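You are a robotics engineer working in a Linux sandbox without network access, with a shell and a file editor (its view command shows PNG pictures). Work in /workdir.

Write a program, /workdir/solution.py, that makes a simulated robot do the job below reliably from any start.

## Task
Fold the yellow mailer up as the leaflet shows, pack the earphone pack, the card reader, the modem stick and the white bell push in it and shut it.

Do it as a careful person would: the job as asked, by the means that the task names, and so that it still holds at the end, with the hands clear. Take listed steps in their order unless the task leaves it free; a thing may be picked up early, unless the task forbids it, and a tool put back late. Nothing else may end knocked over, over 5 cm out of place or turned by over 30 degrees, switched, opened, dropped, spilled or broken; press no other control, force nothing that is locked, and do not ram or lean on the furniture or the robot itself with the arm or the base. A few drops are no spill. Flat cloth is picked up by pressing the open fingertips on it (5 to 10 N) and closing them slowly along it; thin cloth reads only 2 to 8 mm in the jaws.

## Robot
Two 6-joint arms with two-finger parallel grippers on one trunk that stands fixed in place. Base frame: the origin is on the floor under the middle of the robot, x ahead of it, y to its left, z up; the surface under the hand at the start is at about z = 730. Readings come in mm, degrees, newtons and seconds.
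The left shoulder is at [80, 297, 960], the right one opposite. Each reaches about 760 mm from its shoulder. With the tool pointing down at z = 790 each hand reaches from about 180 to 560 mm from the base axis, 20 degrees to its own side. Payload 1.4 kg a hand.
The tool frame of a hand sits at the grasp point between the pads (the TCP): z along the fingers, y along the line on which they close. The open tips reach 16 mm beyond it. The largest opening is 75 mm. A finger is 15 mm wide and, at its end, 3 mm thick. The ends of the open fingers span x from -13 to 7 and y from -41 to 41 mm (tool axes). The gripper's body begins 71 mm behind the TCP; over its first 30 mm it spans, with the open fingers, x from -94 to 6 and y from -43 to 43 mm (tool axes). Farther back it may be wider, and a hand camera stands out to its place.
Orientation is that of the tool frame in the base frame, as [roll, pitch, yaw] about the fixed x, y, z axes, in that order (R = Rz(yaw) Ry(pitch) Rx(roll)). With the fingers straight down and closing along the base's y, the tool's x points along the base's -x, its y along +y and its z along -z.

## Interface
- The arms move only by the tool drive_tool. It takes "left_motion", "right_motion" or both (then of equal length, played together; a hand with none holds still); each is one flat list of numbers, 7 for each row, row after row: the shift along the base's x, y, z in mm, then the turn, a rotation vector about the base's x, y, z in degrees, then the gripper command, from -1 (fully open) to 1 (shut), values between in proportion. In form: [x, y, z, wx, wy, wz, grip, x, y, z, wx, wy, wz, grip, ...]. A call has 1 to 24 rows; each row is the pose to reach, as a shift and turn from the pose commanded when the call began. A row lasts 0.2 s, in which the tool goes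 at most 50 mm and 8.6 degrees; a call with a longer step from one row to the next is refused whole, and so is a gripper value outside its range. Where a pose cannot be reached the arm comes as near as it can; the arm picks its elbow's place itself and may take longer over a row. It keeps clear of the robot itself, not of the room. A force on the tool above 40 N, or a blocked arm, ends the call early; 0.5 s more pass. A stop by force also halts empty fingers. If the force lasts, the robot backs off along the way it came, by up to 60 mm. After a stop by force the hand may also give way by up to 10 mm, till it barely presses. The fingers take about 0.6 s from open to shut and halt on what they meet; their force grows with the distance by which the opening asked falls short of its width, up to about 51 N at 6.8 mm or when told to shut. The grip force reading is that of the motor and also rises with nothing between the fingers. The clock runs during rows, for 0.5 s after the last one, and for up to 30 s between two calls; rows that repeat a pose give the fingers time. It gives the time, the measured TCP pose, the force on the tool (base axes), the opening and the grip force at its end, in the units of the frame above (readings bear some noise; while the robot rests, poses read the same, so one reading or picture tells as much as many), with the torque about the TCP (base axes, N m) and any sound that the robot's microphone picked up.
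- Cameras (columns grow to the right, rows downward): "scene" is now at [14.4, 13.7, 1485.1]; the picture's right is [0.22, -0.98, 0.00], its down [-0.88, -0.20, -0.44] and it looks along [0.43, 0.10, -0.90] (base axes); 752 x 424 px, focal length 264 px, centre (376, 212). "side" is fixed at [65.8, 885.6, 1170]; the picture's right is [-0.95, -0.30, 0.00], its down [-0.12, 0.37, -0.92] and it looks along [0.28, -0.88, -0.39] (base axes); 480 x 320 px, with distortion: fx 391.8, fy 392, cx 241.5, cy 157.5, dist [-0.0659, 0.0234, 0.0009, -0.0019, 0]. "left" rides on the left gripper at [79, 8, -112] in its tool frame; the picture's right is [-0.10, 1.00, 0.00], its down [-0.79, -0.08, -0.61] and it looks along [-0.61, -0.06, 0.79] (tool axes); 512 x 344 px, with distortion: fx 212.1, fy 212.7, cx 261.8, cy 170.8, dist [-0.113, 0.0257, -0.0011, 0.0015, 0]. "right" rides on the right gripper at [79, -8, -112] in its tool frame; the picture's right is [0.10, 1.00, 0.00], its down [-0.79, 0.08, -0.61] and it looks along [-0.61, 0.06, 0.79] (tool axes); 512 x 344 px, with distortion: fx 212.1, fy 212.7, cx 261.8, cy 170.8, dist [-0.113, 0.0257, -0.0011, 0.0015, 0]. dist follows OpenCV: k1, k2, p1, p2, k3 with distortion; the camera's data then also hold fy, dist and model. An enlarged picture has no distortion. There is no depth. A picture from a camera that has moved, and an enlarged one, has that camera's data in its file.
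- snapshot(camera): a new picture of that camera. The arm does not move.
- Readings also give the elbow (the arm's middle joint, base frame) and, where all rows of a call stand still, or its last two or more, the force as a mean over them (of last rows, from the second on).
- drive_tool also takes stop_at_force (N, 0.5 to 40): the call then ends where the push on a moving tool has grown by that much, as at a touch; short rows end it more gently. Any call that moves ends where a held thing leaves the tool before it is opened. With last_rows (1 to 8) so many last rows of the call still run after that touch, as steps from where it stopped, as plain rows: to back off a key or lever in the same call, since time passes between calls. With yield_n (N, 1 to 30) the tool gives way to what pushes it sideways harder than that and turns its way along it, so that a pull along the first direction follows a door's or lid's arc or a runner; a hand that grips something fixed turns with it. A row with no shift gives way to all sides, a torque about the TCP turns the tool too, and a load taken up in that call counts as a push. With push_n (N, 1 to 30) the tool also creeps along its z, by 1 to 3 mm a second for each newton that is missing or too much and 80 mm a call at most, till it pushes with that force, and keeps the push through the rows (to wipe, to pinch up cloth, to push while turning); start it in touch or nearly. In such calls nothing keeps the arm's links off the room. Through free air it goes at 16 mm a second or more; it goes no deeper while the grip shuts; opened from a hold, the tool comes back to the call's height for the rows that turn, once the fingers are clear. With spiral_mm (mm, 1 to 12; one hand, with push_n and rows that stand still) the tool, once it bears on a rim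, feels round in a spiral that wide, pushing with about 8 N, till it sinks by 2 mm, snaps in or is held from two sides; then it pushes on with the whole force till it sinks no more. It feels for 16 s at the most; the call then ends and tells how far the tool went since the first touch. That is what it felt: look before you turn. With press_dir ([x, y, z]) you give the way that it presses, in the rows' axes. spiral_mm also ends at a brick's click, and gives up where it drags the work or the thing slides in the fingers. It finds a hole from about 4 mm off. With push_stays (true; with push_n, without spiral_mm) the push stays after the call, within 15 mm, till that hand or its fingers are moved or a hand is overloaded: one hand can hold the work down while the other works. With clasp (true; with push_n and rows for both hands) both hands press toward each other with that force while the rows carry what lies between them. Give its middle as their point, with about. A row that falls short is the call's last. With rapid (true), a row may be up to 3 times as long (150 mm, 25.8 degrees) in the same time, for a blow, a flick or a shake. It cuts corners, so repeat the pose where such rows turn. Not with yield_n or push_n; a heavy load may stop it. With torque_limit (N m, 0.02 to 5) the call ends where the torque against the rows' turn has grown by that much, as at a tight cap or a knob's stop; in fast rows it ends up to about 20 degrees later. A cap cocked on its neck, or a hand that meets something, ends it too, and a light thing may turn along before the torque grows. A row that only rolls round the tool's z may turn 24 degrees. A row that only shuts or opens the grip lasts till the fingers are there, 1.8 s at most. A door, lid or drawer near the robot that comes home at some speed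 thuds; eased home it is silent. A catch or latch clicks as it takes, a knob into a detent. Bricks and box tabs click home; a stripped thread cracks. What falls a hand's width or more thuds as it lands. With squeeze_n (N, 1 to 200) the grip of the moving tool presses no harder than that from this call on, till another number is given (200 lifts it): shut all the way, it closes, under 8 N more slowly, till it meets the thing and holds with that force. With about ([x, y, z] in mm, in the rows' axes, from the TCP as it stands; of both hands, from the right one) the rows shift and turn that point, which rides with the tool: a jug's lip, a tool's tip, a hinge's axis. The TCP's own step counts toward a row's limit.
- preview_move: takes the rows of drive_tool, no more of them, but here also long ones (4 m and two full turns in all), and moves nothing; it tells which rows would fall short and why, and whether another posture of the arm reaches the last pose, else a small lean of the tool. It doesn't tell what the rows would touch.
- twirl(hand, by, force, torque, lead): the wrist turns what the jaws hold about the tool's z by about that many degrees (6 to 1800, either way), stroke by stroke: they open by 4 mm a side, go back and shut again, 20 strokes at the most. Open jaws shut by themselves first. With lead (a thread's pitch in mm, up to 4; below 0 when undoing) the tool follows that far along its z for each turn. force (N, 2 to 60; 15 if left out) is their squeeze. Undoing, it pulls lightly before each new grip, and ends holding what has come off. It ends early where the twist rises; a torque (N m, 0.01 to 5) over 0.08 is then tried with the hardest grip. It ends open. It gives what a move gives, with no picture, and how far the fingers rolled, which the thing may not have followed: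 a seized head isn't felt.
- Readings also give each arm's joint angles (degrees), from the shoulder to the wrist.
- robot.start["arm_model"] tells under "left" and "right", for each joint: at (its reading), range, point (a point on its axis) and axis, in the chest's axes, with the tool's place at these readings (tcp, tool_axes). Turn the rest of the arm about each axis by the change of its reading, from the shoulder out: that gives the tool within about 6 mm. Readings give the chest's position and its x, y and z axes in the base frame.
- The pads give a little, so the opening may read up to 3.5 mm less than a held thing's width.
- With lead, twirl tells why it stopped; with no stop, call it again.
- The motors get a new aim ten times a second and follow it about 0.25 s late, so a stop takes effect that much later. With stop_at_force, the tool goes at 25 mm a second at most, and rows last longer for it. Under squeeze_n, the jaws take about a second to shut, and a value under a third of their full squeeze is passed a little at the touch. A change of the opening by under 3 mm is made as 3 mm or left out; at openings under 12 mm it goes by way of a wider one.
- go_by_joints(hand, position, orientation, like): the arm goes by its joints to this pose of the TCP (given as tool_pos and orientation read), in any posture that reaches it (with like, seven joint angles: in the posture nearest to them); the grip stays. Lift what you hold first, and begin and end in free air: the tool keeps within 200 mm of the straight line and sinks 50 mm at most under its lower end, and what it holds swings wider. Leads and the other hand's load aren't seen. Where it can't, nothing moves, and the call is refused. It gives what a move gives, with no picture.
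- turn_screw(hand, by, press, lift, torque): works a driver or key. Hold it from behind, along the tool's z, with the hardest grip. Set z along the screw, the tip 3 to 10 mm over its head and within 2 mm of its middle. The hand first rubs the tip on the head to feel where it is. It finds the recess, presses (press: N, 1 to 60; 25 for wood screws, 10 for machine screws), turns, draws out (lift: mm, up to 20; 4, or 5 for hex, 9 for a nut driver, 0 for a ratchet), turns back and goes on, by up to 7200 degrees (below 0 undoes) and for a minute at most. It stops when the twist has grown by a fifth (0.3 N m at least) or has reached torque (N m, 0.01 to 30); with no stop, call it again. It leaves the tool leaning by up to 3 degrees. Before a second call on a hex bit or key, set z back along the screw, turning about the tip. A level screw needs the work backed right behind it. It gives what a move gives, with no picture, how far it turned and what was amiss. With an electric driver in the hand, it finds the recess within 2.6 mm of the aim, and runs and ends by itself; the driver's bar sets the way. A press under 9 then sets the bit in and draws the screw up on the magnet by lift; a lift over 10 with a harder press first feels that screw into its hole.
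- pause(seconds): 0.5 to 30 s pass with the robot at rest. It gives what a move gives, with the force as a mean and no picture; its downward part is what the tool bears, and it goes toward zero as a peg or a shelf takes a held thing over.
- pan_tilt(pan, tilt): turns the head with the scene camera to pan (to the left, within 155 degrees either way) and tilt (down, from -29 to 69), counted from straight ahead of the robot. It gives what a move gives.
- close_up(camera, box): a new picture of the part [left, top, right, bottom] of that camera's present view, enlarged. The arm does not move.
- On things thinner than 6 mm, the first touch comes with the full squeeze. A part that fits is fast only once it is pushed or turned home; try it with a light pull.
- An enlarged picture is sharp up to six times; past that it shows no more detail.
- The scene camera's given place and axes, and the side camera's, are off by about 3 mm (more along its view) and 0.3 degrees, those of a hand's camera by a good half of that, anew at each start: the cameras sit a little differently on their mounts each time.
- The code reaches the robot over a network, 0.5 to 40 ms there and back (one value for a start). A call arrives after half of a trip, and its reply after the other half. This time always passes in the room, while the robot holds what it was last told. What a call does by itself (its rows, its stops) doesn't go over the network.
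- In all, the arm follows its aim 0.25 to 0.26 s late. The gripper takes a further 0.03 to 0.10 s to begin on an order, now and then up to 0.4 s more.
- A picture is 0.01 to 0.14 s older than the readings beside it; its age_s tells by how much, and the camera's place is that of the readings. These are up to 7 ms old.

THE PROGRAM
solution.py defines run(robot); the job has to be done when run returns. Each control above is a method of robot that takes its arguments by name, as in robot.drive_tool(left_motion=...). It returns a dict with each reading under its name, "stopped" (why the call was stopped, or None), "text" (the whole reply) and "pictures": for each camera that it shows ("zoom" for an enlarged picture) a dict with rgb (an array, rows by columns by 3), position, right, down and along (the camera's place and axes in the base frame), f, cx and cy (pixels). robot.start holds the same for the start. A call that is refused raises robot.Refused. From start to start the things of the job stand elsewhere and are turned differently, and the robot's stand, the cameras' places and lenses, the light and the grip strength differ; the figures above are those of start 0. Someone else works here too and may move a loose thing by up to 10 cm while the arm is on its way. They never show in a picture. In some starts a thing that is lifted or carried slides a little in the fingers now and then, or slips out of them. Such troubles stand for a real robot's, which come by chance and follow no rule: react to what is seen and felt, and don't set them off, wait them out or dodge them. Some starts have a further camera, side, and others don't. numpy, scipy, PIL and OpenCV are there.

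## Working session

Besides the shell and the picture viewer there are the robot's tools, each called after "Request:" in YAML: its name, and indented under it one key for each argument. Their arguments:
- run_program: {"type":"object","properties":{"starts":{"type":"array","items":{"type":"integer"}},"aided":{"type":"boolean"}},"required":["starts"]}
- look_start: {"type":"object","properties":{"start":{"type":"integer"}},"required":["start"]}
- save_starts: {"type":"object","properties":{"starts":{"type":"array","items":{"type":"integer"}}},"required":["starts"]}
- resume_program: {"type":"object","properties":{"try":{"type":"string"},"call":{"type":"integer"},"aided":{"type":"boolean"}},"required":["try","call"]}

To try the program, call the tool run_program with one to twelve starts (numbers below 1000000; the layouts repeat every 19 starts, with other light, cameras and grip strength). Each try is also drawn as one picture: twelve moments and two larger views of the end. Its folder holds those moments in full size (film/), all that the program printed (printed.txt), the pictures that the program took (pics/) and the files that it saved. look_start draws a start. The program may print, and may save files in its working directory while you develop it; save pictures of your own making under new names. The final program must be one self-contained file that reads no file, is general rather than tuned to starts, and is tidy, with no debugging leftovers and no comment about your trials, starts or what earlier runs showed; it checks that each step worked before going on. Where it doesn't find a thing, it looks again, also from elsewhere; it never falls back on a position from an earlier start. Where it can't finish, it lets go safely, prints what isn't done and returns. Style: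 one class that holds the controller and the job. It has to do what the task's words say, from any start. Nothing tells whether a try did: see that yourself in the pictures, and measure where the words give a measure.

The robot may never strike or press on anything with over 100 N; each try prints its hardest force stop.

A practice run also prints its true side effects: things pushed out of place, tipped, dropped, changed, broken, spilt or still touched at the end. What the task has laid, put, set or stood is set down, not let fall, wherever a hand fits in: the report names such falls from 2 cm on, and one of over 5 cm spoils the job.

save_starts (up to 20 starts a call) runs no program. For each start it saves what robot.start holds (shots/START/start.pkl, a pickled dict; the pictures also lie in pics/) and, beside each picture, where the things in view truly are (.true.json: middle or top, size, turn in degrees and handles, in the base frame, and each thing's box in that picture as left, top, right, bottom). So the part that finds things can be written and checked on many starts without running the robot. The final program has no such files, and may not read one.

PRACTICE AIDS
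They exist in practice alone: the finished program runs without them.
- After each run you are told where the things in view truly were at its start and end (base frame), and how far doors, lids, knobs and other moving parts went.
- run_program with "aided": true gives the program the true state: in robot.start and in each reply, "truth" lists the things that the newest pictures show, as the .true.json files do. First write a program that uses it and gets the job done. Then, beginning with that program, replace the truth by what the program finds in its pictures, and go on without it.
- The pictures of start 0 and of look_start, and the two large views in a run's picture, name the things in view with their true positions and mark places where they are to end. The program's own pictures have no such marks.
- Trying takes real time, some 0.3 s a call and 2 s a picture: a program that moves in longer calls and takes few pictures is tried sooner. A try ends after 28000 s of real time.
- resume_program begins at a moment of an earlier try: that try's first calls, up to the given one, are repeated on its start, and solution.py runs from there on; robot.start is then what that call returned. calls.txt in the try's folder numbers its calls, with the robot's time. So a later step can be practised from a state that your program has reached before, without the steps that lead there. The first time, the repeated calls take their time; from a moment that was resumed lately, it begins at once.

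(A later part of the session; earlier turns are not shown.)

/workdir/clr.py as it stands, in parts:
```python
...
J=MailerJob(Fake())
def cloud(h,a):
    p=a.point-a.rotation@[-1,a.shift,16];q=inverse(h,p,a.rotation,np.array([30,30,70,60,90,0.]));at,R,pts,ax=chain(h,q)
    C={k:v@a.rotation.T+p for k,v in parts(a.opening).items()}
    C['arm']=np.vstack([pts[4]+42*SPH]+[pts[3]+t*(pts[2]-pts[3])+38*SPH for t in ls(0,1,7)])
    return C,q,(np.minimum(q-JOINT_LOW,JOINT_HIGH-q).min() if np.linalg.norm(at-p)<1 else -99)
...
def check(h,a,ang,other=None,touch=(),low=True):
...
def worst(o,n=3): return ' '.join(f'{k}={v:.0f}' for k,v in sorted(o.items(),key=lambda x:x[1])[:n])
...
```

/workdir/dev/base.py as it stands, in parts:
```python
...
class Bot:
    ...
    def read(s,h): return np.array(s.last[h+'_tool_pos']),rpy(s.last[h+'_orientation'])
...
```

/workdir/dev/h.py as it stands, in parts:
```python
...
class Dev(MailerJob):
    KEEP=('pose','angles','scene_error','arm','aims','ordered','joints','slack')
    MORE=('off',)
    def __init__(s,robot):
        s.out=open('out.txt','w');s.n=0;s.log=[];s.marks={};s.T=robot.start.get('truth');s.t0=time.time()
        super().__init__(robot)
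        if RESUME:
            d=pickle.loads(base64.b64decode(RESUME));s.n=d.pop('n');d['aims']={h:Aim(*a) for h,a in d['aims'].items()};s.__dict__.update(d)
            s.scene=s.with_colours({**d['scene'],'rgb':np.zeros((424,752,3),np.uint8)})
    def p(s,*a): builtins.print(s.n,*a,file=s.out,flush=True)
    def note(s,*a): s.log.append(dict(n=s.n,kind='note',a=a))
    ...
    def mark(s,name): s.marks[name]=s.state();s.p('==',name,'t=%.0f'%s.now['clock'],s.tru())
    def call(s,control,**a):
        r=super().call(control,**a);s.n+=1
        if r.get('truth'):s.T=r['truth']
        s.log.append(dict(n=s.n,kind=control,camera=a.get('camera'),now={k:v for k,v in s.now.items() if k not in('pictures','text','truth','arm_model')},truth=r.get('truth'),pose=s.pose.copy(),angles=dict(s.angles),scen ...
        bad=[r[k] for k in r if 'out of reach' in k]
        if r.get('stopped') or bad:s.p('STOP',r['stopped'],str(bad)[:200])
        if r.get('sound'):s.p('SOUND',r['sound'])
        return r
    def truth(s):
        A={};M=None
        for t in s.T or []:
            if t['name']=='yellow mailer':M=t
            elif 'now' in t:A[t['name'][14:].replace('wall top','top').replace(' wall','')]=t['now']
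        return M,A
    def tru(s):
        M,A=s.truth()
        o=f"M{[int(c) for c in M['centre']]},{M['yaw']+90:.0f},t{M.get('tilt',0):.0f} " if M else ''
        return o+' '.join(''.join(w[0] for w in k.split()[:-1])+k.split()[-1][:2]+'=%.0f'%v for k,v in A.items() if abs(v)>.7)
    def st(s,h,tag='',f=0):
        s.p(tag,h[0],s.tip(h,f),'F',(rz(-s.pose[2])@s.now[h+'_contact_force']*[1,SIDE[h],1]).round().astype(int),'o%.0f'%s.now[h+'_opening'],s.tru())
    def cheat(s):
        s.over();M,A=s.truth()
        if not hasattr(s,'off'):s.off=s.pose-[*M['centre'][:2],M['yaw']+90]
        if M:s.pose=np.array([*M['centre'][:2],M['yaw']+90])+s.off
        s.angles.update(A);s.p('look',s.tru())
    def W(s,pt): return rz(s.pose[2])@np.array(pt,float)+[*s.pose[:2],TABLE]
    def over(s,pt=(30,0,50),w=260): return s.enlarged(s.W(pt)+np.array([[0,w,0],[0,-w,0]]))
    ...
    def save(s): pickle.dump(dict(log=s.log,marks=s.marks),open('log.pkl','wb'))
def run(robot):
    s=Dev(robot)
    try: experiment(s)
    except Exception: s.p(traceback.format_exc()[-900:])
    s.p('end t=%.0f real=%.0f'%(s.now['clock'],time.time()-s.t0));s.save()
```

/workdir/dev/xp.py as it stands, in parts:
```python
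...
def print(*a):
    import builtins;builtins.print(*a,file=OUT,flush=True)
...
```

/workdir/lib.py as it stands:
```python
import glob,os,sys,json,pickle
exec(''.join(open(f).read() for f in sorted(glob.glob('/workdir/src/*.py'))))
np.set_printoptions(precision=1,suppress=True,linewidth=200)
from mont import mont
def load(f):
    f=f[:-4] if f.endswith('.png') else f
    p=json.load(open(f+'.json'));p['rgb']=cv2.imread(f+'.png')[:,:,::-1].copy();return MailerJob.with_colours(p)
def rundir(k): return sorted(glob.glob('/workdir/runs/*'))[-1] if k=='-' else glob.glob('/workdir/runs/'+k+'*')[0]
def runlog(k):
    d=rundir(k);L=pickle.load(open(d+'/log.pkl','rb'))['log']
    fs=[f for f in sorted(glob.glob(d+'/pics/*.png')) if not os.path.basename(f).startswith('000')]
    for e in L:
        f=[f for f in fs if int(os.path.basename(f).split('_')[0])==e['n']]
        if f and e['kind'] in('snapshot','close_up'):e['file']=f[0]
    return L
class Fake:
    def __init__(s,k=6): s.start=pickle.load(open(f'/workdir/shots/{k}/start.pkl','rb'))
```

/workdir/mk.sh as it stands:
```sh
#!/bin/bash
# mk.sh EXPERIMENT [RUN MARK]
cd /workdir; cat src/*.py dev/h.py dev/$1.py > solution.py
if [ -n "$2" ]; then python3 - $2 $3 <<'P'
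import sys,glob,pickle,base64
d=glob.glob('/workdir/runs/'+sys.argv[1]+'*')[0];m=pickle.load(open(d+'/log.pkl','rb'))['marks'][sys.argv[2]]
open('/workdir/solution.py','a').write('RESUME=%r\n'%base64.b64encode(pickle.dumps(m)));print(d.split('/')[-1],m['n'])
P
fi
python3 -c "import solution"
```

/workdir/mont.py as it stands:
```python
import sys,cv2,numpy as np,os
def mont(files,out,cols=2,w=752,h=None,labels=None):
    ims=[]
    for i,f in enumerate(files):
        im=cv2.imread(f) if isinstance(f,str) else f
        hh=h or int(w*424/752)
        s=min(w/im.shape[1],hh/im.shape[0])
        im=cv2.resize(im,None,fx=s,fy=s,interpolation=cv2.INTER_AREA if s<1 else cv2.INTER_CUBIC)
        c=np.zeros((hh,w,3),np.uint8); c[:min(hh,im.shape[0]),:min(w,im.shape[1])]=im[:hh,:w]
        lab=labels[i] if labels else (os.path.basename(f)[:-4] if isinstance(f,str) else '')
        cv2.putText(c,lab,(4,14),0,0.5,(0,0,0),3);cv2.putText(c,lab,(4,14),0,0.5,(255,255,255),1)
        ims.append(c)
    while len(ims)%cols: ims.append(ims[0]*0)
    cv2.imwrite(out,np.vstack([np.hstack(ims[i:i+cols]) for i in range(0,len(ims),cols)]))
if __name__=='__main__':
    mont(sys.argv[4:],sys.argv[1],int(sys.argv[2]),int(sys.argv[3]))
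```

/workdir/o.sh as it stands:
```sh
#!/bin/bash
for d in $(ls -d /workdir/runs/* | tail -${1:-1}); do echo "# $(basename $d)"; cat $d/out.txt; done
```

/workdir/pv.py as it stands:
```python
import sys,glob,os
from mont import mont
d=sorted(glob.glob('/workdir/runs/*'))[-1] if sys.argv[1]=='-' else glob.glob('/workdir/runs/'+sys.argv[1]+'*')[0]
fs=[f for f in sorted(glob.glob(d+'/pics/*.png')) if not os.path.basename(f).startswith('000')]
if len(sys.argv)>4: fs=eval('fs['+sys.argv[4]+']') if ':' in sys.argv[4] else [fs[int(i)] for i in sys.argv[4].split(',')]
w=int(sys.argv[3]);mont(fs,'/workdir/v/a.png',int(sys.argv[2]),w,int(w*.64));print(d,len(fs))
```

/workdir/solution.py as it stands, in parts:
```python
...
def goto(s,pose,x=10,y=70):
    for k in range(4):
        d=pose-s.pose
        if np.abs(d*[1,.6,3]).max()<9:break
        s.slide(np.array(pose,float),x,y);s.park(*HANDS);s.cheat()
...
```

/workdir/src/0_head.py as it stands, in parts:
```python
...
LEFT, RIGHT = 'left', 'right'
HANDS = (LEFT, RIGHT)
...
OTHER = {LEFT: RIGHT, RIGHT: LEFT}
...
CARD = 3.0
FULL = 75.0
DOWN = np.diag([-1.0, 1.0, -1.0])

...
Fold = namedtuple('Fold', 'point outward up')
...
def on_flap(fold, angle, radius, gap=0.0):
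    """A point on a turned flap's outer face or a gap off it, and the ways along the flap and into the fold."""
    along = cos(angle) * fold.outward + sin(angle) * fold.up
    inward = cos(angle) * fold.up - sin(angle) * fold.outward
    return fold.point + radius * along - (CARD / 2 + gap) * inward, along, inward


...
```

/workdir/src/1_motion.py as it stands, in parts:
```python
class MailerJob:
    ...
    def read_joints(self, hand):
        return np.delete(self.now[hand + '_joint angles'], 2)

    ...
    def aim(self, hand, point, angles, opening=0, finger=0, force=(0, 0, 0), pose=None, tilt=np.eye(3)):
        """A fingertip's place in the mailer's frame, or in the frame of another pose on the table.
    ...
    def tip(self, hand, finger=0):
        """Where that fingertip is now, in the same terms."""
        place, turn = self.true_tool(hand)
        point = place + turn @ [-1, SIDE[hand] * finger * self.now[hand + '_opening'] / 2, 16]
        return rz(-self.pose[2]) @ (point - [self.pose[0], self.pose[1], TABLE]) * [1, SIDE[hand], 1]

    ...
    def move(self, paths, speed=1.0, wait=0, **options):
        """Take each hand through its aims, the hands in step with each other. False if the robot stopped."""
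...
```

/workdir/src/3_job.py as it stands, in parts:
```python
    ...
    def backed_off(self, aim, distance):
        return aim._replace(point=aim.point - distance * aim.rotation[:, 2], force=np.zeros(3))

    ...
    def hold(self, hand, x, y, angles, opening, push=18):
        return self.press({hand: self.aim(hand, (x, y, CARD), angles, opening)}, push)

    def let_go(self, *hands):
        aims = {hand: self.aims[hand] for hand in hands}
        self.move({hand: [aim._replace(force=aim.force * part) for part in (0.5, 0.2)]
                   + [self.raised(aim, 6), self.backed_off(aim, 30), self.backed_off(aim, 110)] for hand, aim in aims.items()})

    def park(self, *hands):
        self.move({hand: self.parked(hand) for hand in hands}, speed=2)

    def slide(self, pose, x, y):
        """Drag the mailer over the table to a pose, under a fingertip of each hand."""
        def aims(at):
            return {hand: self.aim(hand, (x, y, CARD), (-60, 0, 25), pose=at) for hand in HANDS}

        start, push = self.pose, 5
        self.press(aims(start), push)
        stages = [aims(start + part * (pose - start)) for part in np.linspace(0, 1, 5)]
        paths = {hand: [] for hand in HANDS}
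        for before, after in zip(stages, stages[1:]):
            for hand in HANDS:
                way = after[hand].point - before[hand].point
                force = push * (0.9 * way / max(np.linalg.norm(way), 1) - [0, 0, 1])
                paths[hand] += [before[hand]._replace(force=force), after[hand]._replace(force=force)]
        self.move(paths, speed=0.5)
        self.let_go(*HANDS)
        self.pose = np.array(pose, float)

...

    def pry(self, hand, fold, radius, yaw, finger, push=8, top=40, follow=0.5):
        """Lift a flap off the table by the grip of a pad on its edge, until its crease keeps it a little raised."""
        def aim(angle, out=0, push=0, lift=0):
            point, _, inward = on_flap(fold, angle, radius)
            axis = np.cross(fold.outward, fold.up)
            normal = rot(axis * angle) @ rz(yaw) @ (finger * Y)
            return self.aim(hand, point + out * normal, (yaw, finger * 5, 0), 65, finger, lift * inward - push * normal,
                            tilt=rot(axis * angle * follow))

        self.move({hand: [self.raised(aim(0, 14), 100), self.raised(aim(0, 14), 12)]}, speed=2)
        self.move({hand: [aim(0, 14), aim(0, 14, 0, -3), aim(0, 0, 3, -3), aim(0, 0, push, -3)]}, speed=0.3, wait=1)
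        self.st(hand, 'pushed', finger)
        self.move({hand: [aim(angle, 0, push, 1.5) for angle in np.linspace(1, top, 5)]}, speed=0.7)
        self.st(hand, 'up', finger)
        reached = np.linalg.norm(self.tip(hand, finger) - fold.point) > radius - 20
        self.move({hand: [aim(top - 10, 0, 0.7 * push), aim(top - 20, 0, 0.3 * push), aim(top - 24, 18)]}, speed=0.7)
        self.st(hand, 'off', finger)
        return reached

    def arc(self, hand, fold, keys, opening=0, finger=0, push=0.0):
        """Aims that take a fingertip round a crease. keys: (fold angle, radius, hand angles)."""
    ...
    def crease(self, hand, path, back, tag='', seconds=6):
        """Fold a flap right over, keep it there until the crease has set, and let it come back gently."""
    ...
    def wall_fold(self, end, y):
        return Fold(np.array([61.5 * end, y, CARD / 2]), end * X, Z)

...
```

```bash
cd /workdir
cat > d2.py <<'E'
from clr import *
def grip(phi,t,B,o=0,y=62,r=34):
    g=Fold(np.array([61.5,y,1.5]),-X,Z)
    hinge=on_flap(g,phi,123,-1.5)[0];p,al,inw=on_flap(Fold(hinge,-X,Z),t,r,-1.5)
    return J.aim(LEFT,p,(-90,t-90,B),o)
for pose in((320,0,-40),(320,40,-40),(350,30,-25),(355,40,-15)):
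    J.pose=np.array(pose,float);hold=J.aim(RIGHT,(108,30,3),(-90,12,35),0);print(pose,'hold',cloud(RIGHT,hold)[1])
    a=J.aim(LEFT,(-124.3-14,72,0),(-90,-5,0),65,-1);print(' pry',worst(check(LEFT,a,{},hold)),cloud(LEFT,a)[1])
    a=J.aim(LEFT,(-124.3-22,72,4),(-90,-16,20),45,-1);print(' hook',worst(check(LEFT,a,{},hold)),cloud(LEFT,a)[1])
    for B in(20,35):
      for phi,t in((90,90),(105,105),(0,142)):
        a=grip(phi,t,B);print('  ',B,phi,t,worst(check(LEFT,a,{'front':140,'back':35} if phi==0 else {},hold if phi else None,['front'])),cloud(LEFT,a)[1])
print('wing pinch')
for x0 in(330,350):
  J.pose=np.array([x0,0,0.]);hold=J.aim(RIGHT,(0,195,3),(-90,0,35),75)
  for B in(45,60,70):
    for t in(30,45,90,142):
        p,al,inw=on_flap(J.wall_fold(1,110),t,130,-1.5);a=J.aim(LEFT,p,(-90,90-t,B),30 if t<100 else 0)
        print(x0,B,t,worst(check(LEFT,a,{'front':84,'back':min(t,140)},hold,['left wing'])),cloud(LEFT,a)[1])
E
python3 d2.py
```

```text
(320, 0, -40) hold [ 23.2  32.9 128.6 -10.   65.7 -16.8]
 pry root/slab=-4 body/slab=6 jl=35 [ 47.1  24.5 136.5  14.   90.6 -82.9]
 hook root/slab=-5 body/slab=-2 jl=19 [ 31.8  14.6 152.    0.5  67.9 -98.5]
   20 90 90 jl=11 hands=51 root/slab=193 [ 37.3  43.9  60.3  76.8  70.  -92.9]
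   20 105 105 jl=-99 hands=24 arm/slab=145 [ 37.8  72.3  12.4 108.3  70.6 -91.8]
   20 0 142 jl=-99 root/front=13 root/left front ear=18 [ 37.6  88.2  27.5 116.3  71.9 -91.5]
   35 90 90 jl=6 hands=52 root/base=191 [  31.4   47.3   57.1   81.6   55.4 -100.5]
   35 105 105 jl=-99 hands=46 arm/slab=164 [ 32.7  68.1  24.6 105.6  57.  -97.8]
   35 0 142 jl=-99 root/front=6 root/left front ear=8 [ 32.1 103.3  -1.5 132.3  61.3 -95.3]
(320, 40, -40) hold [ 29.2  35.2 124.5 -10.4  68.7 -11.1]
 pry root/slab=-4 body/slab=6 jl=29 [ 40.7  20.6 143.4  11.   90.1 -89.3]
 hook root/slab=-5 body/slab=-2 jl=9 [  22.    12.3  155.     3.9   66.1 -109. ]
   20 90 90 jl=14 hands=51 root/slab=193 [ 33.1  38.   70.1  74.3  70.1 -97.4]
   20 105 105 jl=-99 hands=22 arm/slab=165 [ 34.3  66.9  22.9 106.4  71.6 -95.7]
   20 0 142 jl=-99 arm/lid=3 arm/left wing=5 [ 33.8  95.5  13.4 124.2  74.9 -93.9]
   35 90 90 jl=7 hands=52 root/base=191 [  26.9   42.7   65.2   81.1   56.  -105.8]
   35 105 105 jl=-99 hands=46 root/left wing=179 [  29.1   63.1   32.7  102.4   58.2 -101.1]
   35 0 142 jl=-99 root/front=6 arm/left wing=6 [ 28.  101.5   3.4 131.   64.7 -98.1]
(350, 30, -25) hold [ 25.3  45.4 102.   10.1  60.2 -29.8]
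 pry root/slab=6 body/slab=18 jl=38 [ 45.1  24.4 136.6  14.3  91.7 -70. ]
 hook root/slab=-7 body/slab=-4 jl=18 [ 33.   11.8 157.3  -7.7  72.4 -81.9]
   20 90 90 jl=17 hands=51 root/base=199 [ 30.   39.   68.6  70.6  70.1 -84.7]
   20 105 105 jl=-99 hands=31 arm/slab=163 [ 29.2  70.4  15.6 105.9  69.  -85.4]
   20 0 142 jl=-99 root/front=13 arm/lid=14 [ 29.5 103.7  -4.8 130.8  66.4 -86.7]
   35 90 90 jl=17 hands=52 root/base=191 [ 23.8  39.7  70.1  71.   55.  -91.5]
   35 105 105 jl=-99 hands=46 root/left wing=179 [ 24.   64.4  30.3  99.5  55.2 -90.5]
   35 0 142 jl=-99 arm/left wing=4 root/front=6 [ 23.9  90.5  25.1 116.6  55.8 -90.7]
(355, 40, -15) hold [ 26.8  52.7  86.6  23.1  57.3 -39.1]
 pry root/slab=3 body/slab=17 tip/slab=38 [ 47.3  24.6 136.2  14.9  92.7 -57.8]
 hook root/slab=-15 body/slab=-14 jl=14 [ 39.6  10.3 160.6 -13.6  78.3 -65.8]
   20 90 90 jl=23 hands=51 root/base=199 [ 27.4  34.   76.8  64.8  70.5 -76.8]
   20 105 105 jl=-99 hands=34 arm/slab=177 [ 25.3  66.7  22.  102.   67.7 -79.2]
   20 0 142 jl=-23 arm/lid=0 arm/left wing=2 [ 26.1  86.6  30.8 111.3  61.5 -82.3]
   35 90 90 jl=26 hands=52 root/base=191 [ 21.   32.7  81.6  61.6  55.2 -82.7]
   35 105 105 jl=-99 hands=46 arm/slab=162 [ 20.   76.5   3.8 110.9  53.8 -83.9]
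   35 0 142 jl=-15 arm/left wing=-1 root/front=6 [ 20.5  80.2  46.2 102.9  50.8 -85.7]
wing pinch
330 45 30 jl=-99 root/left wing=15 tip/lid=22 [  8.8  88.5  22.3 118.4  36.4 -78.6]
330 45 45 jl=-99 root/left wing=15 tip/lid=22 [  9.6  77.6  30.6 105.4  38.2 -76.8]
330 45 90 root/left wing=15 tip/lid=22 root/flap=24 [ 15.4  18.1 113.6  33.3  47.  -68.7]
330 45 142 body/slab=-15 jl=-15 root/slab=-8 [  41.5   37.2  181.9 -102.9   80.7  -65.6]
330 60 30 jl=-99 root/left wing=16 tip/lid=23 [  5.4 101.4  -0.4 127.7  24.5 -78.7]
330 60 45 jl=-99 root/left wing=16 tip/lid=23 [  5.9  87.   16.2 111.2  25.9 -78.7]
330 60 90 root/left wing=16 tip/lid=23 jl=29 [  9.2  20.1 119.2  25.2  31.2 -72.1]
330 60 142 jl=-33 body/slab=-15 root/slab=-6 [  22.7   55.3  179.6 -121.2   49.7  -71.8]
330 70 30 jl=-99 root/left wing=17 cam/table=22 [  3.6  94.3  16.5 114.2  16.2 -75.3]
330 70 45 jl=-99 root/left wing=17 tip/lid=24 [  3.9  93.2   8.  114.3  17.4 -80.1]
330 70 90 root/left wing=17 jl=19 tip/lid=24 [  5.8  23.3 121.9  19.4  20.8 -73.6]
330 70 142 jl=-31 arm/slab=-15 body/slab=-14 [  12.7   57.7  175.1 -118.7   31.   -74.7]
350 45 30 jl=-99 root/left wing=15 tip/lid=22 [  8.4  90.   18.1 118.5  36.2 -76.7]
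350 45 45 jl=-99 root/left wing=15 tip/lid=22 [  9.3  80.   26.3 108.2  38.5 -77.5]
350 45 90 root/left wing=15 tip/lid=22 root/flap=24 [ 14.6  22.1 108.1  35.7  46.8 -69.8]
350 45 142 body/slab=-6 jl=-5 root/left wing=8 [ 36.5  31.6 178.5 -93.4  76.3 -67.8]
350 60 30 jl=-99 root/left wing=16 tip/lid=23 [  5.2  85.3  30.8 107.5  23.9 -74.3]
350 60 45 jl=-99 root/left wing=16 tip/lid=23 [  5.7  91.3   7.6 115.4  26.  -78.5]
350 60 90 root/left wing=16 tip/lid=23 jl=29 [  8.7  23.9 113.5  27.9  31.1 -73. ]
350 60 142 jl=-19 arm/slab=-2 body/slab=-2 [  19.9   45.8  176.1 -107.2   47.2  -73.4]
350 70 30 jl=-99 root/left wing=17 cam/table=22 [  3.5  97.2   9.8 116.5  16.1 -73.9]
350 70 45 jl=-99 root/left wing=17 tip/lid=24 [  3.7  84.1  26.  103.7  17.4 -78.7]
350 70 90 root/left wing=17 jl=19 tip/lid=24 [  5.4  26.8 116.2  22.4  20.7 -74.5]
350 70 142 jl=-19 arm/slab=-15 body/slab=6 [  11.2   50.2  171.6 -106.6   29.6  -76. ]
```

```bash
cd /workdir && python3 - <<'E'
from lib import *
for e in runlog('024'):
    if e['kind']=='drive_tool' and 33<e['n']<65:
        n=e['now'];print(e['n'],'t%.1f'%n['clock'],*[f"{np.array(n[h+'_tool_pos'])-[0,0,730]} F{np.round(n[h+'_contact_force']).astype(int)}" for h in HANDS])
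E
sed -n '52,56p' runs/024_start6/calls.txt | cut -c1-300
```

```text
34 t29.1 [398.7  63.9  24.1] F[-3  3  3] [391.4 -84.   32.7] F[-3 -3  2]
35 t30.3 [400.9  62.8  16.7] F[0 1 8] [390.3 -84.1  22.1] F[-1  0 10]
36 t31.2 [400.5  63.7  16.5] F[ 1  0 10] [389.7 -84.   21.8] F[3 0 9]
37 t35.2 [294.6 103.8  15.6] F[4 1 5] [314.9 -34.2  23.9] F[ 4 -3  6]
38 t37.1 [256.  143.8 113.4] F[-1  0 -4] [288.6 -82.1 118.9] F[ 2  2 -4]
39 t38.8 [293.2 399.1 182.4] F[-5 -4 -2] [ 292.  -404.3  184. ] F[-4  3 -2]
41 t41.2 [323.5 102.7  23.8] F[-2  2  3] [327.3 -45.2  33.7] F[-4 -4  3]
42 t42.4 [323.6 101.9  16.5] F[-1  2 13] [328.3 -43.7  22.9] F[-1 -1 10]
43 t43.3 [323.4 102.5  16.1] F[ 0  2 15] [327.9 -44.1  22.6] F[-1 -2 11]
44 t45.6 [295.8 106.2  15.9] F[6 0 4] [312.6 -35.2  23.6] F[ 6 -2  6]
45 t47.7 [256.9 143.9 114.3] F[-2 -2 -3] [289.2 -82.2 120.8] F[ 1  1 -3]
46 t49.4 [293.9 399.4 180.5] F[-5 -2 -3] [ 293.8 -402.3  183.1] F[-5  3 -2]
48 t51.8 [301.1 106.5  24.1] F[-3  4  3] [313.4 -37.7  32.3] F[-4 -3  2]
49 t52.9 [301.9 106.7  16.4] F[-2  2 16] [314.2 -37.   23. ] F[-1 -2 11]
50 t53.9 [301.1 106.6  16. ] F[-1  3 17] [313.3 -37.2  22.4] F[ 1  0 13]
51 t56.0 [303.2 105.3  17.3] F[0 0 0] [316.6 -34.7  26.4] F[-1  0  0]
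52 t58.0 [264.  145.3 115.7] F[-1 -2 -5] [291.8 -80.6 124.1] F[3 3 0]
53 t59.7 [289.2 399.8 177.8] F[-6 -3 -2] [ 287.3 -406.   181.3] F[-5  3 -2]
55 t62.1 [297.2 108.   22.1] F[-3  4  3] [309.5 -41.5  28.6] F[-5 -4  3]
56 t63.2 [297.6 107.6  16.5] F[-2  4 16] [307.9 -41.7  22.6] F[-2 -4 13]
57 t64.2 [297.3 108.3  16.1] F[ 0  2 17] [307.3 -42.2  21.9] F[ 0 -3 15]
58 t66.5 [294.5 108.   15.8] F[6 1 8] [304.8 -40.3  22.7] F[ 5 -3 12]
59 t68.4 [251.2 146.8 110.8] F[ 0 -2 -4] [282.8 -83.7 117.2] F[ 3  4 -2]
60 t70.2 [289.3 401.2 178.5] F[-5 -3 -2] [ 286.1 -404.6  182.8] F[-4  4 -3]
62 t73.2 [289.3 401.5 178.6] F[-4 -2 -2] [276.8  34.7  27. ] F[-3 -4  3]
63 t74.3 [289.3 401.5 178.6] F[-3 -1 -2] [279.   39.6  24.2] F[-1 -4 11]
64 t75.8 [289.3 401.5 178.6] F[-4 -2 -1] [272.1  33.9  14.7] F[-2 -6 32]
52 58.0 s drive_tool
53 59.7 s drive_tool
54 59.7 s close_up
55 62.1 s drive_tool
56 63.2 s drive_tool
```

```bash
cd /workdir && python3 - <<'E'
s=open('src/3_job.py').read()
s=s.replace('''        stages = [aims(start + part * (pose - start)) for part in np.linspace(0, 1, 5)]
''','''        length = np.linalg.norm((pose - start) * [1, 1, np.radians(y)])
        stages = [aims(start + part * (pose - start)) for part in np.linspace(0, 1.2 + 5 / length, 5)]
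''')
s=s.replace("def pry(self, hand, fold, radius, yaw, finger, push=8, top=40, follow=0.5):","def pry(self, hand, fold, radius, yaw, finger, push=8, top=40, follow=0.5, out=11):")
s=s.replace("aim(0, 14","aim(0, out").replace("aim(top - 24, 18)","aim(top - 24, out + 4)")
s+='''
    def start_walls(self, hand):
        """Swing the base up by its front edge to start the back crease, then set it down with the front wall upright."""
        lean, back = 20, Fold(np.array([61.5, 72, CARD / 2]), -X, Z)

        def hook(angle, tilt, depth, push, out=0):
            point, along, inward = on_flap(back, angle, 185.8 + out)
            aim = self.aim(hand, point, (-90, -tilt, lean), 45, -1, push * (inward / 2 - along))
            return self.backed_off(aim, -depth)._replace(force=aim.force)

        def pinch(base, wall, opening=0, push=0, pose=None):
            hinge = on_flap(back, base, 123, -CARD / 2)[0] - 10 * Y
            return self.aim(hand, on_flap(Fold(hinge, -X, Z), wall, 34, -CARD / 2)[0], (-90, wall - 90, lean), opening,
                            force=(0, 0, -push), pose=pose)

        self.hold(OTHER[hand], 108, 30, (-90, 12, 35), 0, 20)
        self.pry(hand, back, 185.8, -90, -1)
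        self.move({hand: [hook(12, 16, 16, 0, 15), hook(6, 16, 16, 0, 15), hook(6, 16, 16, 0), hook(7, 16, 16, 3)]}, speed=0.7)
        self.st(hand, 'hook', -1)
        self.move({hand: [hook(angle, 16 - angle / 8, 16 + angle / 7, 3 * min(1, (90 - angle) / 30))
                          for angle in (15, 27, 40, 55, 70, 85)]})
        self.st(hand, 'swung', -1)
        self.move({hand: pinch(85, 85, 20)})
        self.move({hand: pinch(85, 85)}, wait=3)
        self.let_go(OTHER[hand])
        self.park(OTHER[hand])
        self.st(hand, 'alone')
        self.move({hand: [pinch(base, 90, 0, 2) for base in (70, 55, 40, 25, 12, 0)]})
        self.st(hand, 'down')
        start, self.pose = self.pose, WORK_POSE.copy()
        self.move({hand: [pinch(0, 90, pose=start + part * (self.pose - start)) for part in (0.25, 0.5, 0.75, 1)]}, speed=0.8)
        self.st(hand, 'carried')
        self.move({hand: [pinch(0, wall, 0, 4) for wall in (100, 116)]}, wait=5)
        self.st(hand, 'tilted')
        self.move({hand: [pinch(0, wall, 0, 2) for wall in (90, 64)]})
        self.move({hand: pinch(0, 64, 30)}, wait=2)
        self.move({hand: self.backed_off(self.aims[hand], 70)})
        self.park(hand)
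'''
open('src/3_job.py','w').write(s)
s=open('src/0_head.py').read()
s=s.replace("DOWN = np.diag","WORK_POSE = np.array([356.0, 0, 0])\nDOWN = np.diag")
open('src/0_head.py','w').write(s)
s=open('dev/h.py').read()
s=s.replace("""        A={};M=None
        for t in s.T or []:""","""        A=s.__dict__.setdefault('A',{});M=None;s.fresh=set()
        for t in s.T or []:""")
s=s.replace("""A[t['name'][14:].replace('wall top','top').replace(' wall','')]=t['now']""","""k=t['name'][14:].replace('wall top','top').replace(' wall','').replace('lid wing','wing').replace('tuck ','');A[k]=t['now'];s.fresh.add(k)""")
s=s.replace("+'=%.0f'%v for k,v in A.items() if abs(v)>.7)","+'=%.0f'%v for k,v in sorted(A.items()) if abs(v)>.7 and k in s.fresh)")
s=s.replace("        if r.get('truth'):s.T=r['truth']\n","        if r.get('truth'):s.T=r['truth'];s.truth()\n")
s=s.replace("MORE=('off',)","MORE=('off','A')")
s=s.replace("s.over();M,A=s.truth()\n","s.over((60,0,50),330);M,A=s.truth()\n")
s=s.replace("s.p('look',s.tru())","s.fresh=set(A);s.p('look',s.pose,' '.join('%s=%.0f'%kv for kv in sorted(A.items()) if abs(kv[1])>.7))")
s=s.replace("def run(robot):","""def goto(s,pose,x=10,y=75):
    for k in range(3):
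        if np.abs((pose-s.pose)*[1,.5,2]).max()<8:break
        s.slide(np.array(pose,float),x,y);s.park(*HANDS);s.cheat()
def run(robot):""")
open('dev/h.py','w').write(s)
E
cat > dev/x6.py <<'E'
def experiment(s):
    L,R=LEFT,RIGHT
    s.park(*HANDS);s.cheat()
    goto(s,np.array([330,20,-42.]));s.mark('slid')
    s.start_walls(L);s.cheat();s.mark('started')
    s.hold(R,20,60,(-90,0,35),60,20);s.st(R,'hold')
    s.crease(L,s.arc(L,s.wall_fold(-1,50),[(32,60,(-90,-12,20)),(60,50,(-90,-12,20)),(146,48,(-90,-5,20))],35,-1,6),5,'front')
    s.let_go(R);s.park(*HANDS);s.cheat();s.mark('front')
    s.hold(R,0,195,(-90,0,35),75,22);s.st(R,'hold')
    s.crease(L,s.arc(L,s.wall_fold(1,104),[(24,184,(-90,2,45)),(40,160,(-90,4,45)),(90,150,(-90,4,40)),(146,150,(-90,5,40))],40,1,1.5),5,'back')
    s.park(L);s.cheat();s.mark('back')
E
./mk.sh x6 012 cal
```

```text
012_start6 31
```

Request:
resume_program:
  try: "012_start6"
  call: 31
  aided: true

```text
start 6: the program ran to its end; ended at 147 s after 69 calls; force stops 1, the hardest at 43 N; side effects: none; picture: runs/025_start6/film.png
truly, at the start (base frame, mm): yellow mailer middle [389.0, -10.0, 731.0], turned -91.0 degrees; earphone pack middle [549.0, -370.0, 738.0], turned 3.0 degrees; yellow mailer inside top [393.0, -11.0, 733.0], turned -91.0 degrees; card reader middle [543.0, -234.0, 738.0], turned -74.0 degrees; modem stick middle [475.0, 277.0, 738.0], turned 90.0 degrees; white bell push middle [624.0, 239.0, 739.0], turned 139.0 degrees; yellow mailer right wall top middle [384.0, -175.0, 731.0], turned to 0.0 degrees (shut 90.0, open 0.0); yellow mailer right inner wall middle [384.0, -210.0, 731.0], turned to 0.0 degrees (shut 90.0, open 0.0); yellow mailer right outer wall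 middle [385.0, -140.0, 731.0], turned to 0.0 degrees (shut 90.0, open 0.0); yellow mailer right front ear middle [294.0, -130.0, 731.0], turned to -0.0 degrees (shut 90.0, open 0.0); yellow mailer right back ear middle [477.0, -135.0, 731.0], turned to 0.0 degrees (shut 90.0, open 0.0); yellow mailer front wall middle [296.0, -8.0, 731.0], turned to 0.0 degrees (shut 90.0, open 0.0); yellow mailer back wall middle [482.0, -13.0, 731.0], turned to -0.0 degrees (shut 90.0, open 0.0); yellow mailer right lid wing middle [571.0, -126.0, 731.0], turned to 0.0 degrees (shut 90.0, open 0.0); yellow mailer lid middle [573.0, -15.0, 731.0], turned to -0.0 degrees (shut 90.0, open 0.0); yellow mailer left front ear middle [300.0, 114.0, 731.0], turned to -0.0 degrees (shut 90.0, open 0.0)
truly, at the end (base frame, mm): yellow mailer middle [346.0, 14.0, 732.0], turned -106.0 degrees; earphone pack middle [549.0, -370.0, 738.0], turned 3.0 degrees; yellow mailer inside top [350.0, 12.0, 733.0], turned -106.0 degrees; card reader middle [543.0, -234.0, 738.0], turned -74.0 degrees; modem stick middle [475.0, 277.0, 738.0], turned 90.0 degrees; white bell push middle [624.0, 239.0, 739.0], turned 139.0 degrees; yellow mailer right inner wall middle [290.0, -178.0, 732.0], turned to -0.0 degrees (shut 90.0, open 0.0); yellow mailer right wall top middle [299.0, -145.0, 732.0], turned to -0.0 degrees (shut 90.0, open 0.0); yellow mailer right outer wall middle [309.0, -111.0, 732.0], turned to 0.1 degrees (shut 90.0, open 0.0); yellow mailer right front ear middle [223.0, -78.0, 732.0], turned to 0.5 degrees (shut 90.0, open 0.0); yellow mailer right back ear middle [399.0, -130.0, 732.0], turned to 0.1 degrees (shut 90.0, open 0.0); yellow mailer front wall middle [257.0, 40.0,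 732.0], turned to 0.0 degrees (shut 90.0, open 0.0); yellow mailer right lid wing middle [493.0, -145.0, 732.0], turned to 0.2 degrees (shut 90.0, open 0.0); yellow mailer back wall middle [435.0, -13.0, 732.0], turned to 0.2 degrees (shut 90.0, open 0.0); yellow mailer lid middle [523.0, -38.0, 732.0], turned to 0.0 degrees (shut 90.0, open 0.0); yellow mailer left inner wall middle [402.0, 205.0, 732.0], turned to -0.0 degrees (shut 90.0, open 0.0)
truly, parts that move: yellow mailer right wall top turns from 90 (shut) to 0 (open) degrees: 0 at the start, 0 to 0 on the way, -0 at the end; yellow mailer right inner wall turns from 90 (shut) to 0 (open) degrees: 0 at the start, 0 to 0 on the way, -0 at the end; yellow mailer right outer wall turns from 90 (shut) to 0 (open) degrees: 0 at the start, 0 to 0.1 on the way, 0.1 at the end; yellow mailer right front ear turns from 90 (shut) to 0 (open) degrees: -0 at the start, -0.2 to 0.5 on the way, 0.5 at the end; yellow mailer right back ear turns from 90 (shut) to 0 (open) degrees: 0 at the start, 0 to 0.1 on the way, 0.1 at the end; yellow mailer front wall turns from 90 (shut) to 0 (open) degrees: 0 at the start, 0 to 0 on the way, 0 at the end; yellow mailer back wall turns from 90 (shut) to 0 (open) degrees: -0 at the start, -0 to 0.7 on the way, 0.2 at the end; yellow mailer right lid wing turns from 90 (shut) to 0 (open) degrees: 0 at the start, 0 to 0.2 on the way, 0.2 at the end
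```

```bash
cd /workdir && ./o.sh; python3 pv.py - 3 500 :
```

```text
# 025_start6
33 look [390.9 -12.3  -1.7] 
37 STOP None ["row 16 (row 16: the arm would meet the robot's body; short by 10.0 mm and 3.0 degrees)"]
38 STOP None ["row 4 (row 4: the arm would meet the robot's body; short by 23.0 mm and 1.0 degrees)"]
39 STOP None ["row 1 (row 1: the arm would meet the robot's body; short by 48.0 mm and 4.0 degrees)"]
40 look [368.9  -7.3  -5.7] 
44 STOP None ["row 11 (row 11: the arm would meet the robot's body; short by 9.0 mm and 3.0 degrees)"]
45 STOP None ["row 4 (row 4: the arm would meet the robot's body; short by 23.0 mm and 1.0 degrees)"]
46 STOP None ["row 1 (row 1: the arm would meet the robot's body; short by 44.0 mm and 4.0 degrees)"]
47 look [355.9   0.7 -13.7] 
51 STOP None ["row 9 (row 9: the arm would meet the robot's body; short by 5.0 mm and 2.0 degrees)"]
52 STOP None ["row 4 (row 4: the arm would meet the robot's body; short by 23.0 mm and 1.0 degrees)"]
53 STOP None ["row 1 (row 1: the arm would meet the robot's body; short by 50.0 mm and 4.0 degrees)"]
54 look [343.9   7.7 -16.7] 
54 == slid t=55 M[342, 10, 732],-16,t0 
59 pushed l [-121.9   73.5    4.3] F [-7  1 -3] o65 M[343, 10, 732],-16,t0 
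60 up l [-50.5  69.8 114.2] F [-6  2  1] o64 M[343, 10, 732],-16,t1 
61 off l [-132.1   75.7   58.5] F [ 6 -4 -2] o64 M[343, 10, 732],-16,t1 
62 hook l [-102.7   61.3   19.9] F [-1 -1 -4] o45 M[343, 10, 732],-16,t1 
63 swung l [ 46.2  64.4 162.7] F [-9  1 -2] o45 M[343, 10, 732],-16,t1 
67 alone l [ 45.   64.3 159. ] F [ 0  0 -1] o0 M[343, 11, 732],-16,t0 
68 down l [-66.6  67.3  35. ] F [1 1 3] o0 M[343, 11, 732],-16,t0 
69 carried l [-62.3  64.9  38.4] F [ 3 -1  0] o0 M[343, 11, 732],-16,t0 
70 tilted l [-45.4  66.4  26.8] F [-5  2  1] o0 M[343, 11, 732],-16,t0 
75 look [344.9   8.7 -16.7] 
75 == started t=93 M[343, 11, 732],-16,t0 
78 hold r [ 6.8 70.7 -1. ] F [-1 10 38] o59 M[345, 13, 731],-16,t0 
79 STOP stopped in row 2 (right hand): the force on the tool passed its limit at 43 N (the readings are from after the stop); the commanded pose is now the measured one []
81 over front l [ 7.6 55.  28.8] F [-8  2  2] o35 M[346, 13, 731],-16,t0 
82 held l [ 8.  55.3 29.1] F [-5  1  1] o35 M[346, 13, 731],-16,t0 
86 left l [-72.8  86.  146.8] F [-3  0 -3] o35 M[346, 13, 731],-16,t0 
89 look [347.9  11.7 -16.7] 
89 == front t=120 M[346, 14, 732],-16,t0 
92 hold r [-14.  178.5  22.4] F [ 3  0 -3] o75 M[346, 14, 732],-16,t0 
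94 over back l [-87.9 107.5  85.5] F [4 3 0] o40 M[346, 14, 732],-16,t0 
95 held l [-88.2 107.5  85.5] F [ 4  2 -2] o40 M[346, 14, 732],-16,t0 
98 left l [168.6 186.6 232.8] F [-14  -4  -3] o40 M[346, 14, 732],-16,t0 
100 look [347.9  11.7 -16.7] 
100 == back t=147 M[346, 14, 732],-16,t0 
100 end t=147 real=225
/workdir/runs/025_start6 10
```

```bash
cd /workdir && grep -h "pushed\|hold r\|up l" runs/02[012]*/out.txt | head -30; python3 - <<'E'
from lib import *
J=MailerJob(Fake())
for k,a,b in(('021',31,40),('025',55,63)):
  for e in runlog(k):
    if e['kind']=='drive_tool' and a<e['n']<b:
        J.now=e['now'];J.arm=e['arm'];J.pose=e['pose'];n=e['now']
        print(k,e['n'],J.tip(LEFT,-1),'F',np.round(n['left_contact_force']),J.read_joints(LEFT),'|',J.tip(RIGHT),np.round(n['right_contact_force']))
E
```

```text
34 hold r [106.4  31.1   1.9] F [ 2  1 22] o0 M[389, -10, 732],-1,t0 
36 pushed l [-120.4   71.2    4. ] F [-6  2  0] o64 M[390, -9, 732],-2,t0 
37 up l [-97.7  72.   90.2] F [-13   6   0] o64 M[396, -9, 759],-2,t26 ba=26 fr=6
34 hold r [107.   31.5   1.9] F [ 1  2 22] o0 M[389, -10, 732],-1,t0 
36 pushed l [-121.1   70.7    3.6] F [-7  1  0] o64 M[389, -10, 732],-2,t0 
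37 up l [-81.7  72.2 117. ] F [-12   4   0] o64 M[401, -10, 768],-2,t36 ba=35 fr=6
35 pushed r [-122.2   61.6    3.8] F [-7  2  3] o66 M[387, -26, 731],5,t0 
40 pushed r [-120.6   61.1    5.4] F [-9  2  2] o66 M[387, -26, 731],5,t0 fr=1
45 pushed r [-119.7   60.1    4.9] F [-8  1 -1] o67 M[388, -26, 731],6,t0 
50 pushed r [-118.7   60.2    5.1] F [-10   0  -1] o67 M[388, -26, 731],6,t0 
55 pushed r [-114.2   62.8    7.3] F [-11   3  -3] o64 M[391, -27, 731],7,t0 fr=2
35 pushed r [-122.3   62.3    2.6] F [-6  1  0] o66 M[386, -77, 731],7,t0 
40 pushed r [-120.7   61.7    3.2] F [-6  0  0] o66 M[386, -77, 731],7,t0 
45 pushed r [-119.7   61.1    3.4] F [-8  0 -2] o66 M[387, -77, 731],7,t0 fr=1
50 pushed r [-118.2   62.2    3.8] F [-8  0 -3] o66 M[387, -77, 731],7,t0 
55 pushed r [-114.4   63.6    6.6] F [-9  1 -4] o66 M[390, -77, 731],8,t0 fr=3
35 pushed r [-123.2   60.3    1.6] F [-7  2  2] o65 M[393, -27, 731],13,t0 
40 pushed r [-122.3   60.2    1.7] F [-2 -2 -2] o66 M[394, -27, 731],13,t0 
45 pushed r [-121.2   59.4    3.7] F [-13   3   0] o66 M[394, -27, 731],13,t0 fr=2
50 pushed r [-120.    58.8    4.7] F [-12   4   0] o66 M[395, -27, 731],14,t0 fr=3
55 pushed r [-118.6   59.     4.2] F [-11   3   0] o66 M[395, -27, 731],14,t0 fr=2
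35 pushed l [-120.8   63.2    1.6] F [-6  4  2] o64 M[409, -73, 731],-5,t0 
36 up l [-92.3  60.5  28.5] F [-5  4  1] o64 M[409, -73, 731],-5,t0 fr=1
40 pushed l [-120.2   64.2    1.8] F [-9  3  0] o64 M[409, -73, 731],-5,t0 
41 up l [-85.4  60.   27.7] F [-5  3  1] o64 M[409, -73, 731],-5,t0 
45 pushed l [-118.6   63.     2.4] F [-10   4   2] o64 M[410, -73, 731],-5,t0 
46 up l [-79.5  60.2  23.2] F [-5  3  1] o64 M[410, -73, 731],-5,t0 
50 pushed l [-114.4   65.6    2.6] F [-10   3   1] o64 M[412, -73, 731],-6,t0 
51 up l [-66.9  58.8  24.2] F [ 1 -1  0] o64 M[412, -73, 731],-6,t0 
55 pushed l [-62.1  53.1  10.1] F [-2  2  0] o64 M[417, -72, 731],-8,t0 
021 32 [-100.2  373.   170.3] F [ 1.  0. -2.] [-21.5   1.2 117.9  53.9  86.9 -20. ] | [111.   30.4  15.3] [ 8.  1. -1.]
021 33 [-100.2  372.9  170.3] F [ 1. -1. -1.] [-21.5   1.2 117.9  53.9  86.9 -20. ] | [109.6  29.4   8.3] [ 1. -1.  5.]
021 34 [-100.2  372.9  170.3] F [ 0. -0. -2.] [-21.5   1.2 117.9  53.9  86.9 -20. ] | [107.   31.5   1.9] [ 1. -2. 22.]
021 35 [-139.2   69.9   12.1] F [-0.  1.  3.] [ 52.8  35.7 112.6  30.7  93.2 -37.7] | [106.8  31.7   1.8] [ 2. -1. 22.]
021 36 [-121.1   70.7    3.6] F [-7.  2.  0.] [ 50.4  38.5 110.1  30.   93.1 -39.5] | [106.9  31.7   1.8] [ 2. -2. 23.]
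021 37 [-81.7  72.2 117. ] F [-12.   5.   0.] [ 39.8  46.2  71.3  76.8  79.1 -51.5] | [107.1  31.5   1.8] [ 1. -1. 23.]
021 38 [-135.2   72.6   55.5] F [ 5. -5. -1.] [ 48.8  34.3 103.6  46.5  86.7 -41.7] | [107.   31.5   1.9] [ 2. -1. 22.]
025 56 [ -3.8 122.4  47.1] F [ 4. -2. -2.] [ 23.9  26.6 118.5  21.4  71.1 -49. ] | [98.2 38.3  6.9] [ 1. -2. 10.]
025 57 [ -3.9 122.5  47.1] F [ 4. -2. -1.] [ 23.9  26.6 118.5  21.4  71.1 -49. ] | [93.9 42.7 -2.2] [-1. -5. 30.]
025 58 [-138.5   74.6   13.4] F [ 2. -2.  1.] [ 51.6  26.  129.8  22.6  92.2 -53.5] | [93.7 42.5 -1.2] [-1. -3. 28.]
025 59 [-121.9   73.5    4.3] F [-7.  3. -3.] [ 49.8  29.4 126.9  21.5  91.9 -55.1] | [93.9 42.4 -1.2] [-1. -5. 28.]
025 60 [-50.5  69.8 114.2] F [-5.  4.  1.] [ 40.9  36.2  86.4  66.6  84.6 -65.4] | [94.1 42.3 -1.1] [-1. -6. 28.]
025 61 [-132.1   75.7   58.5] F [ 5. -6. -2.] [ 47.9  24.4 118.9  41.5  87.6 -56.9] | [94.1 42.3 -1.1] [-0. -6. 29.]
025 62 [-102.7   61.3   19.9] F [-1. -1. -4.] [ 44.2  15.3 148.1  -7.6  79.8 -61.4] | [94.1 42.2 -1. ] [-0. -5. 29.]
```

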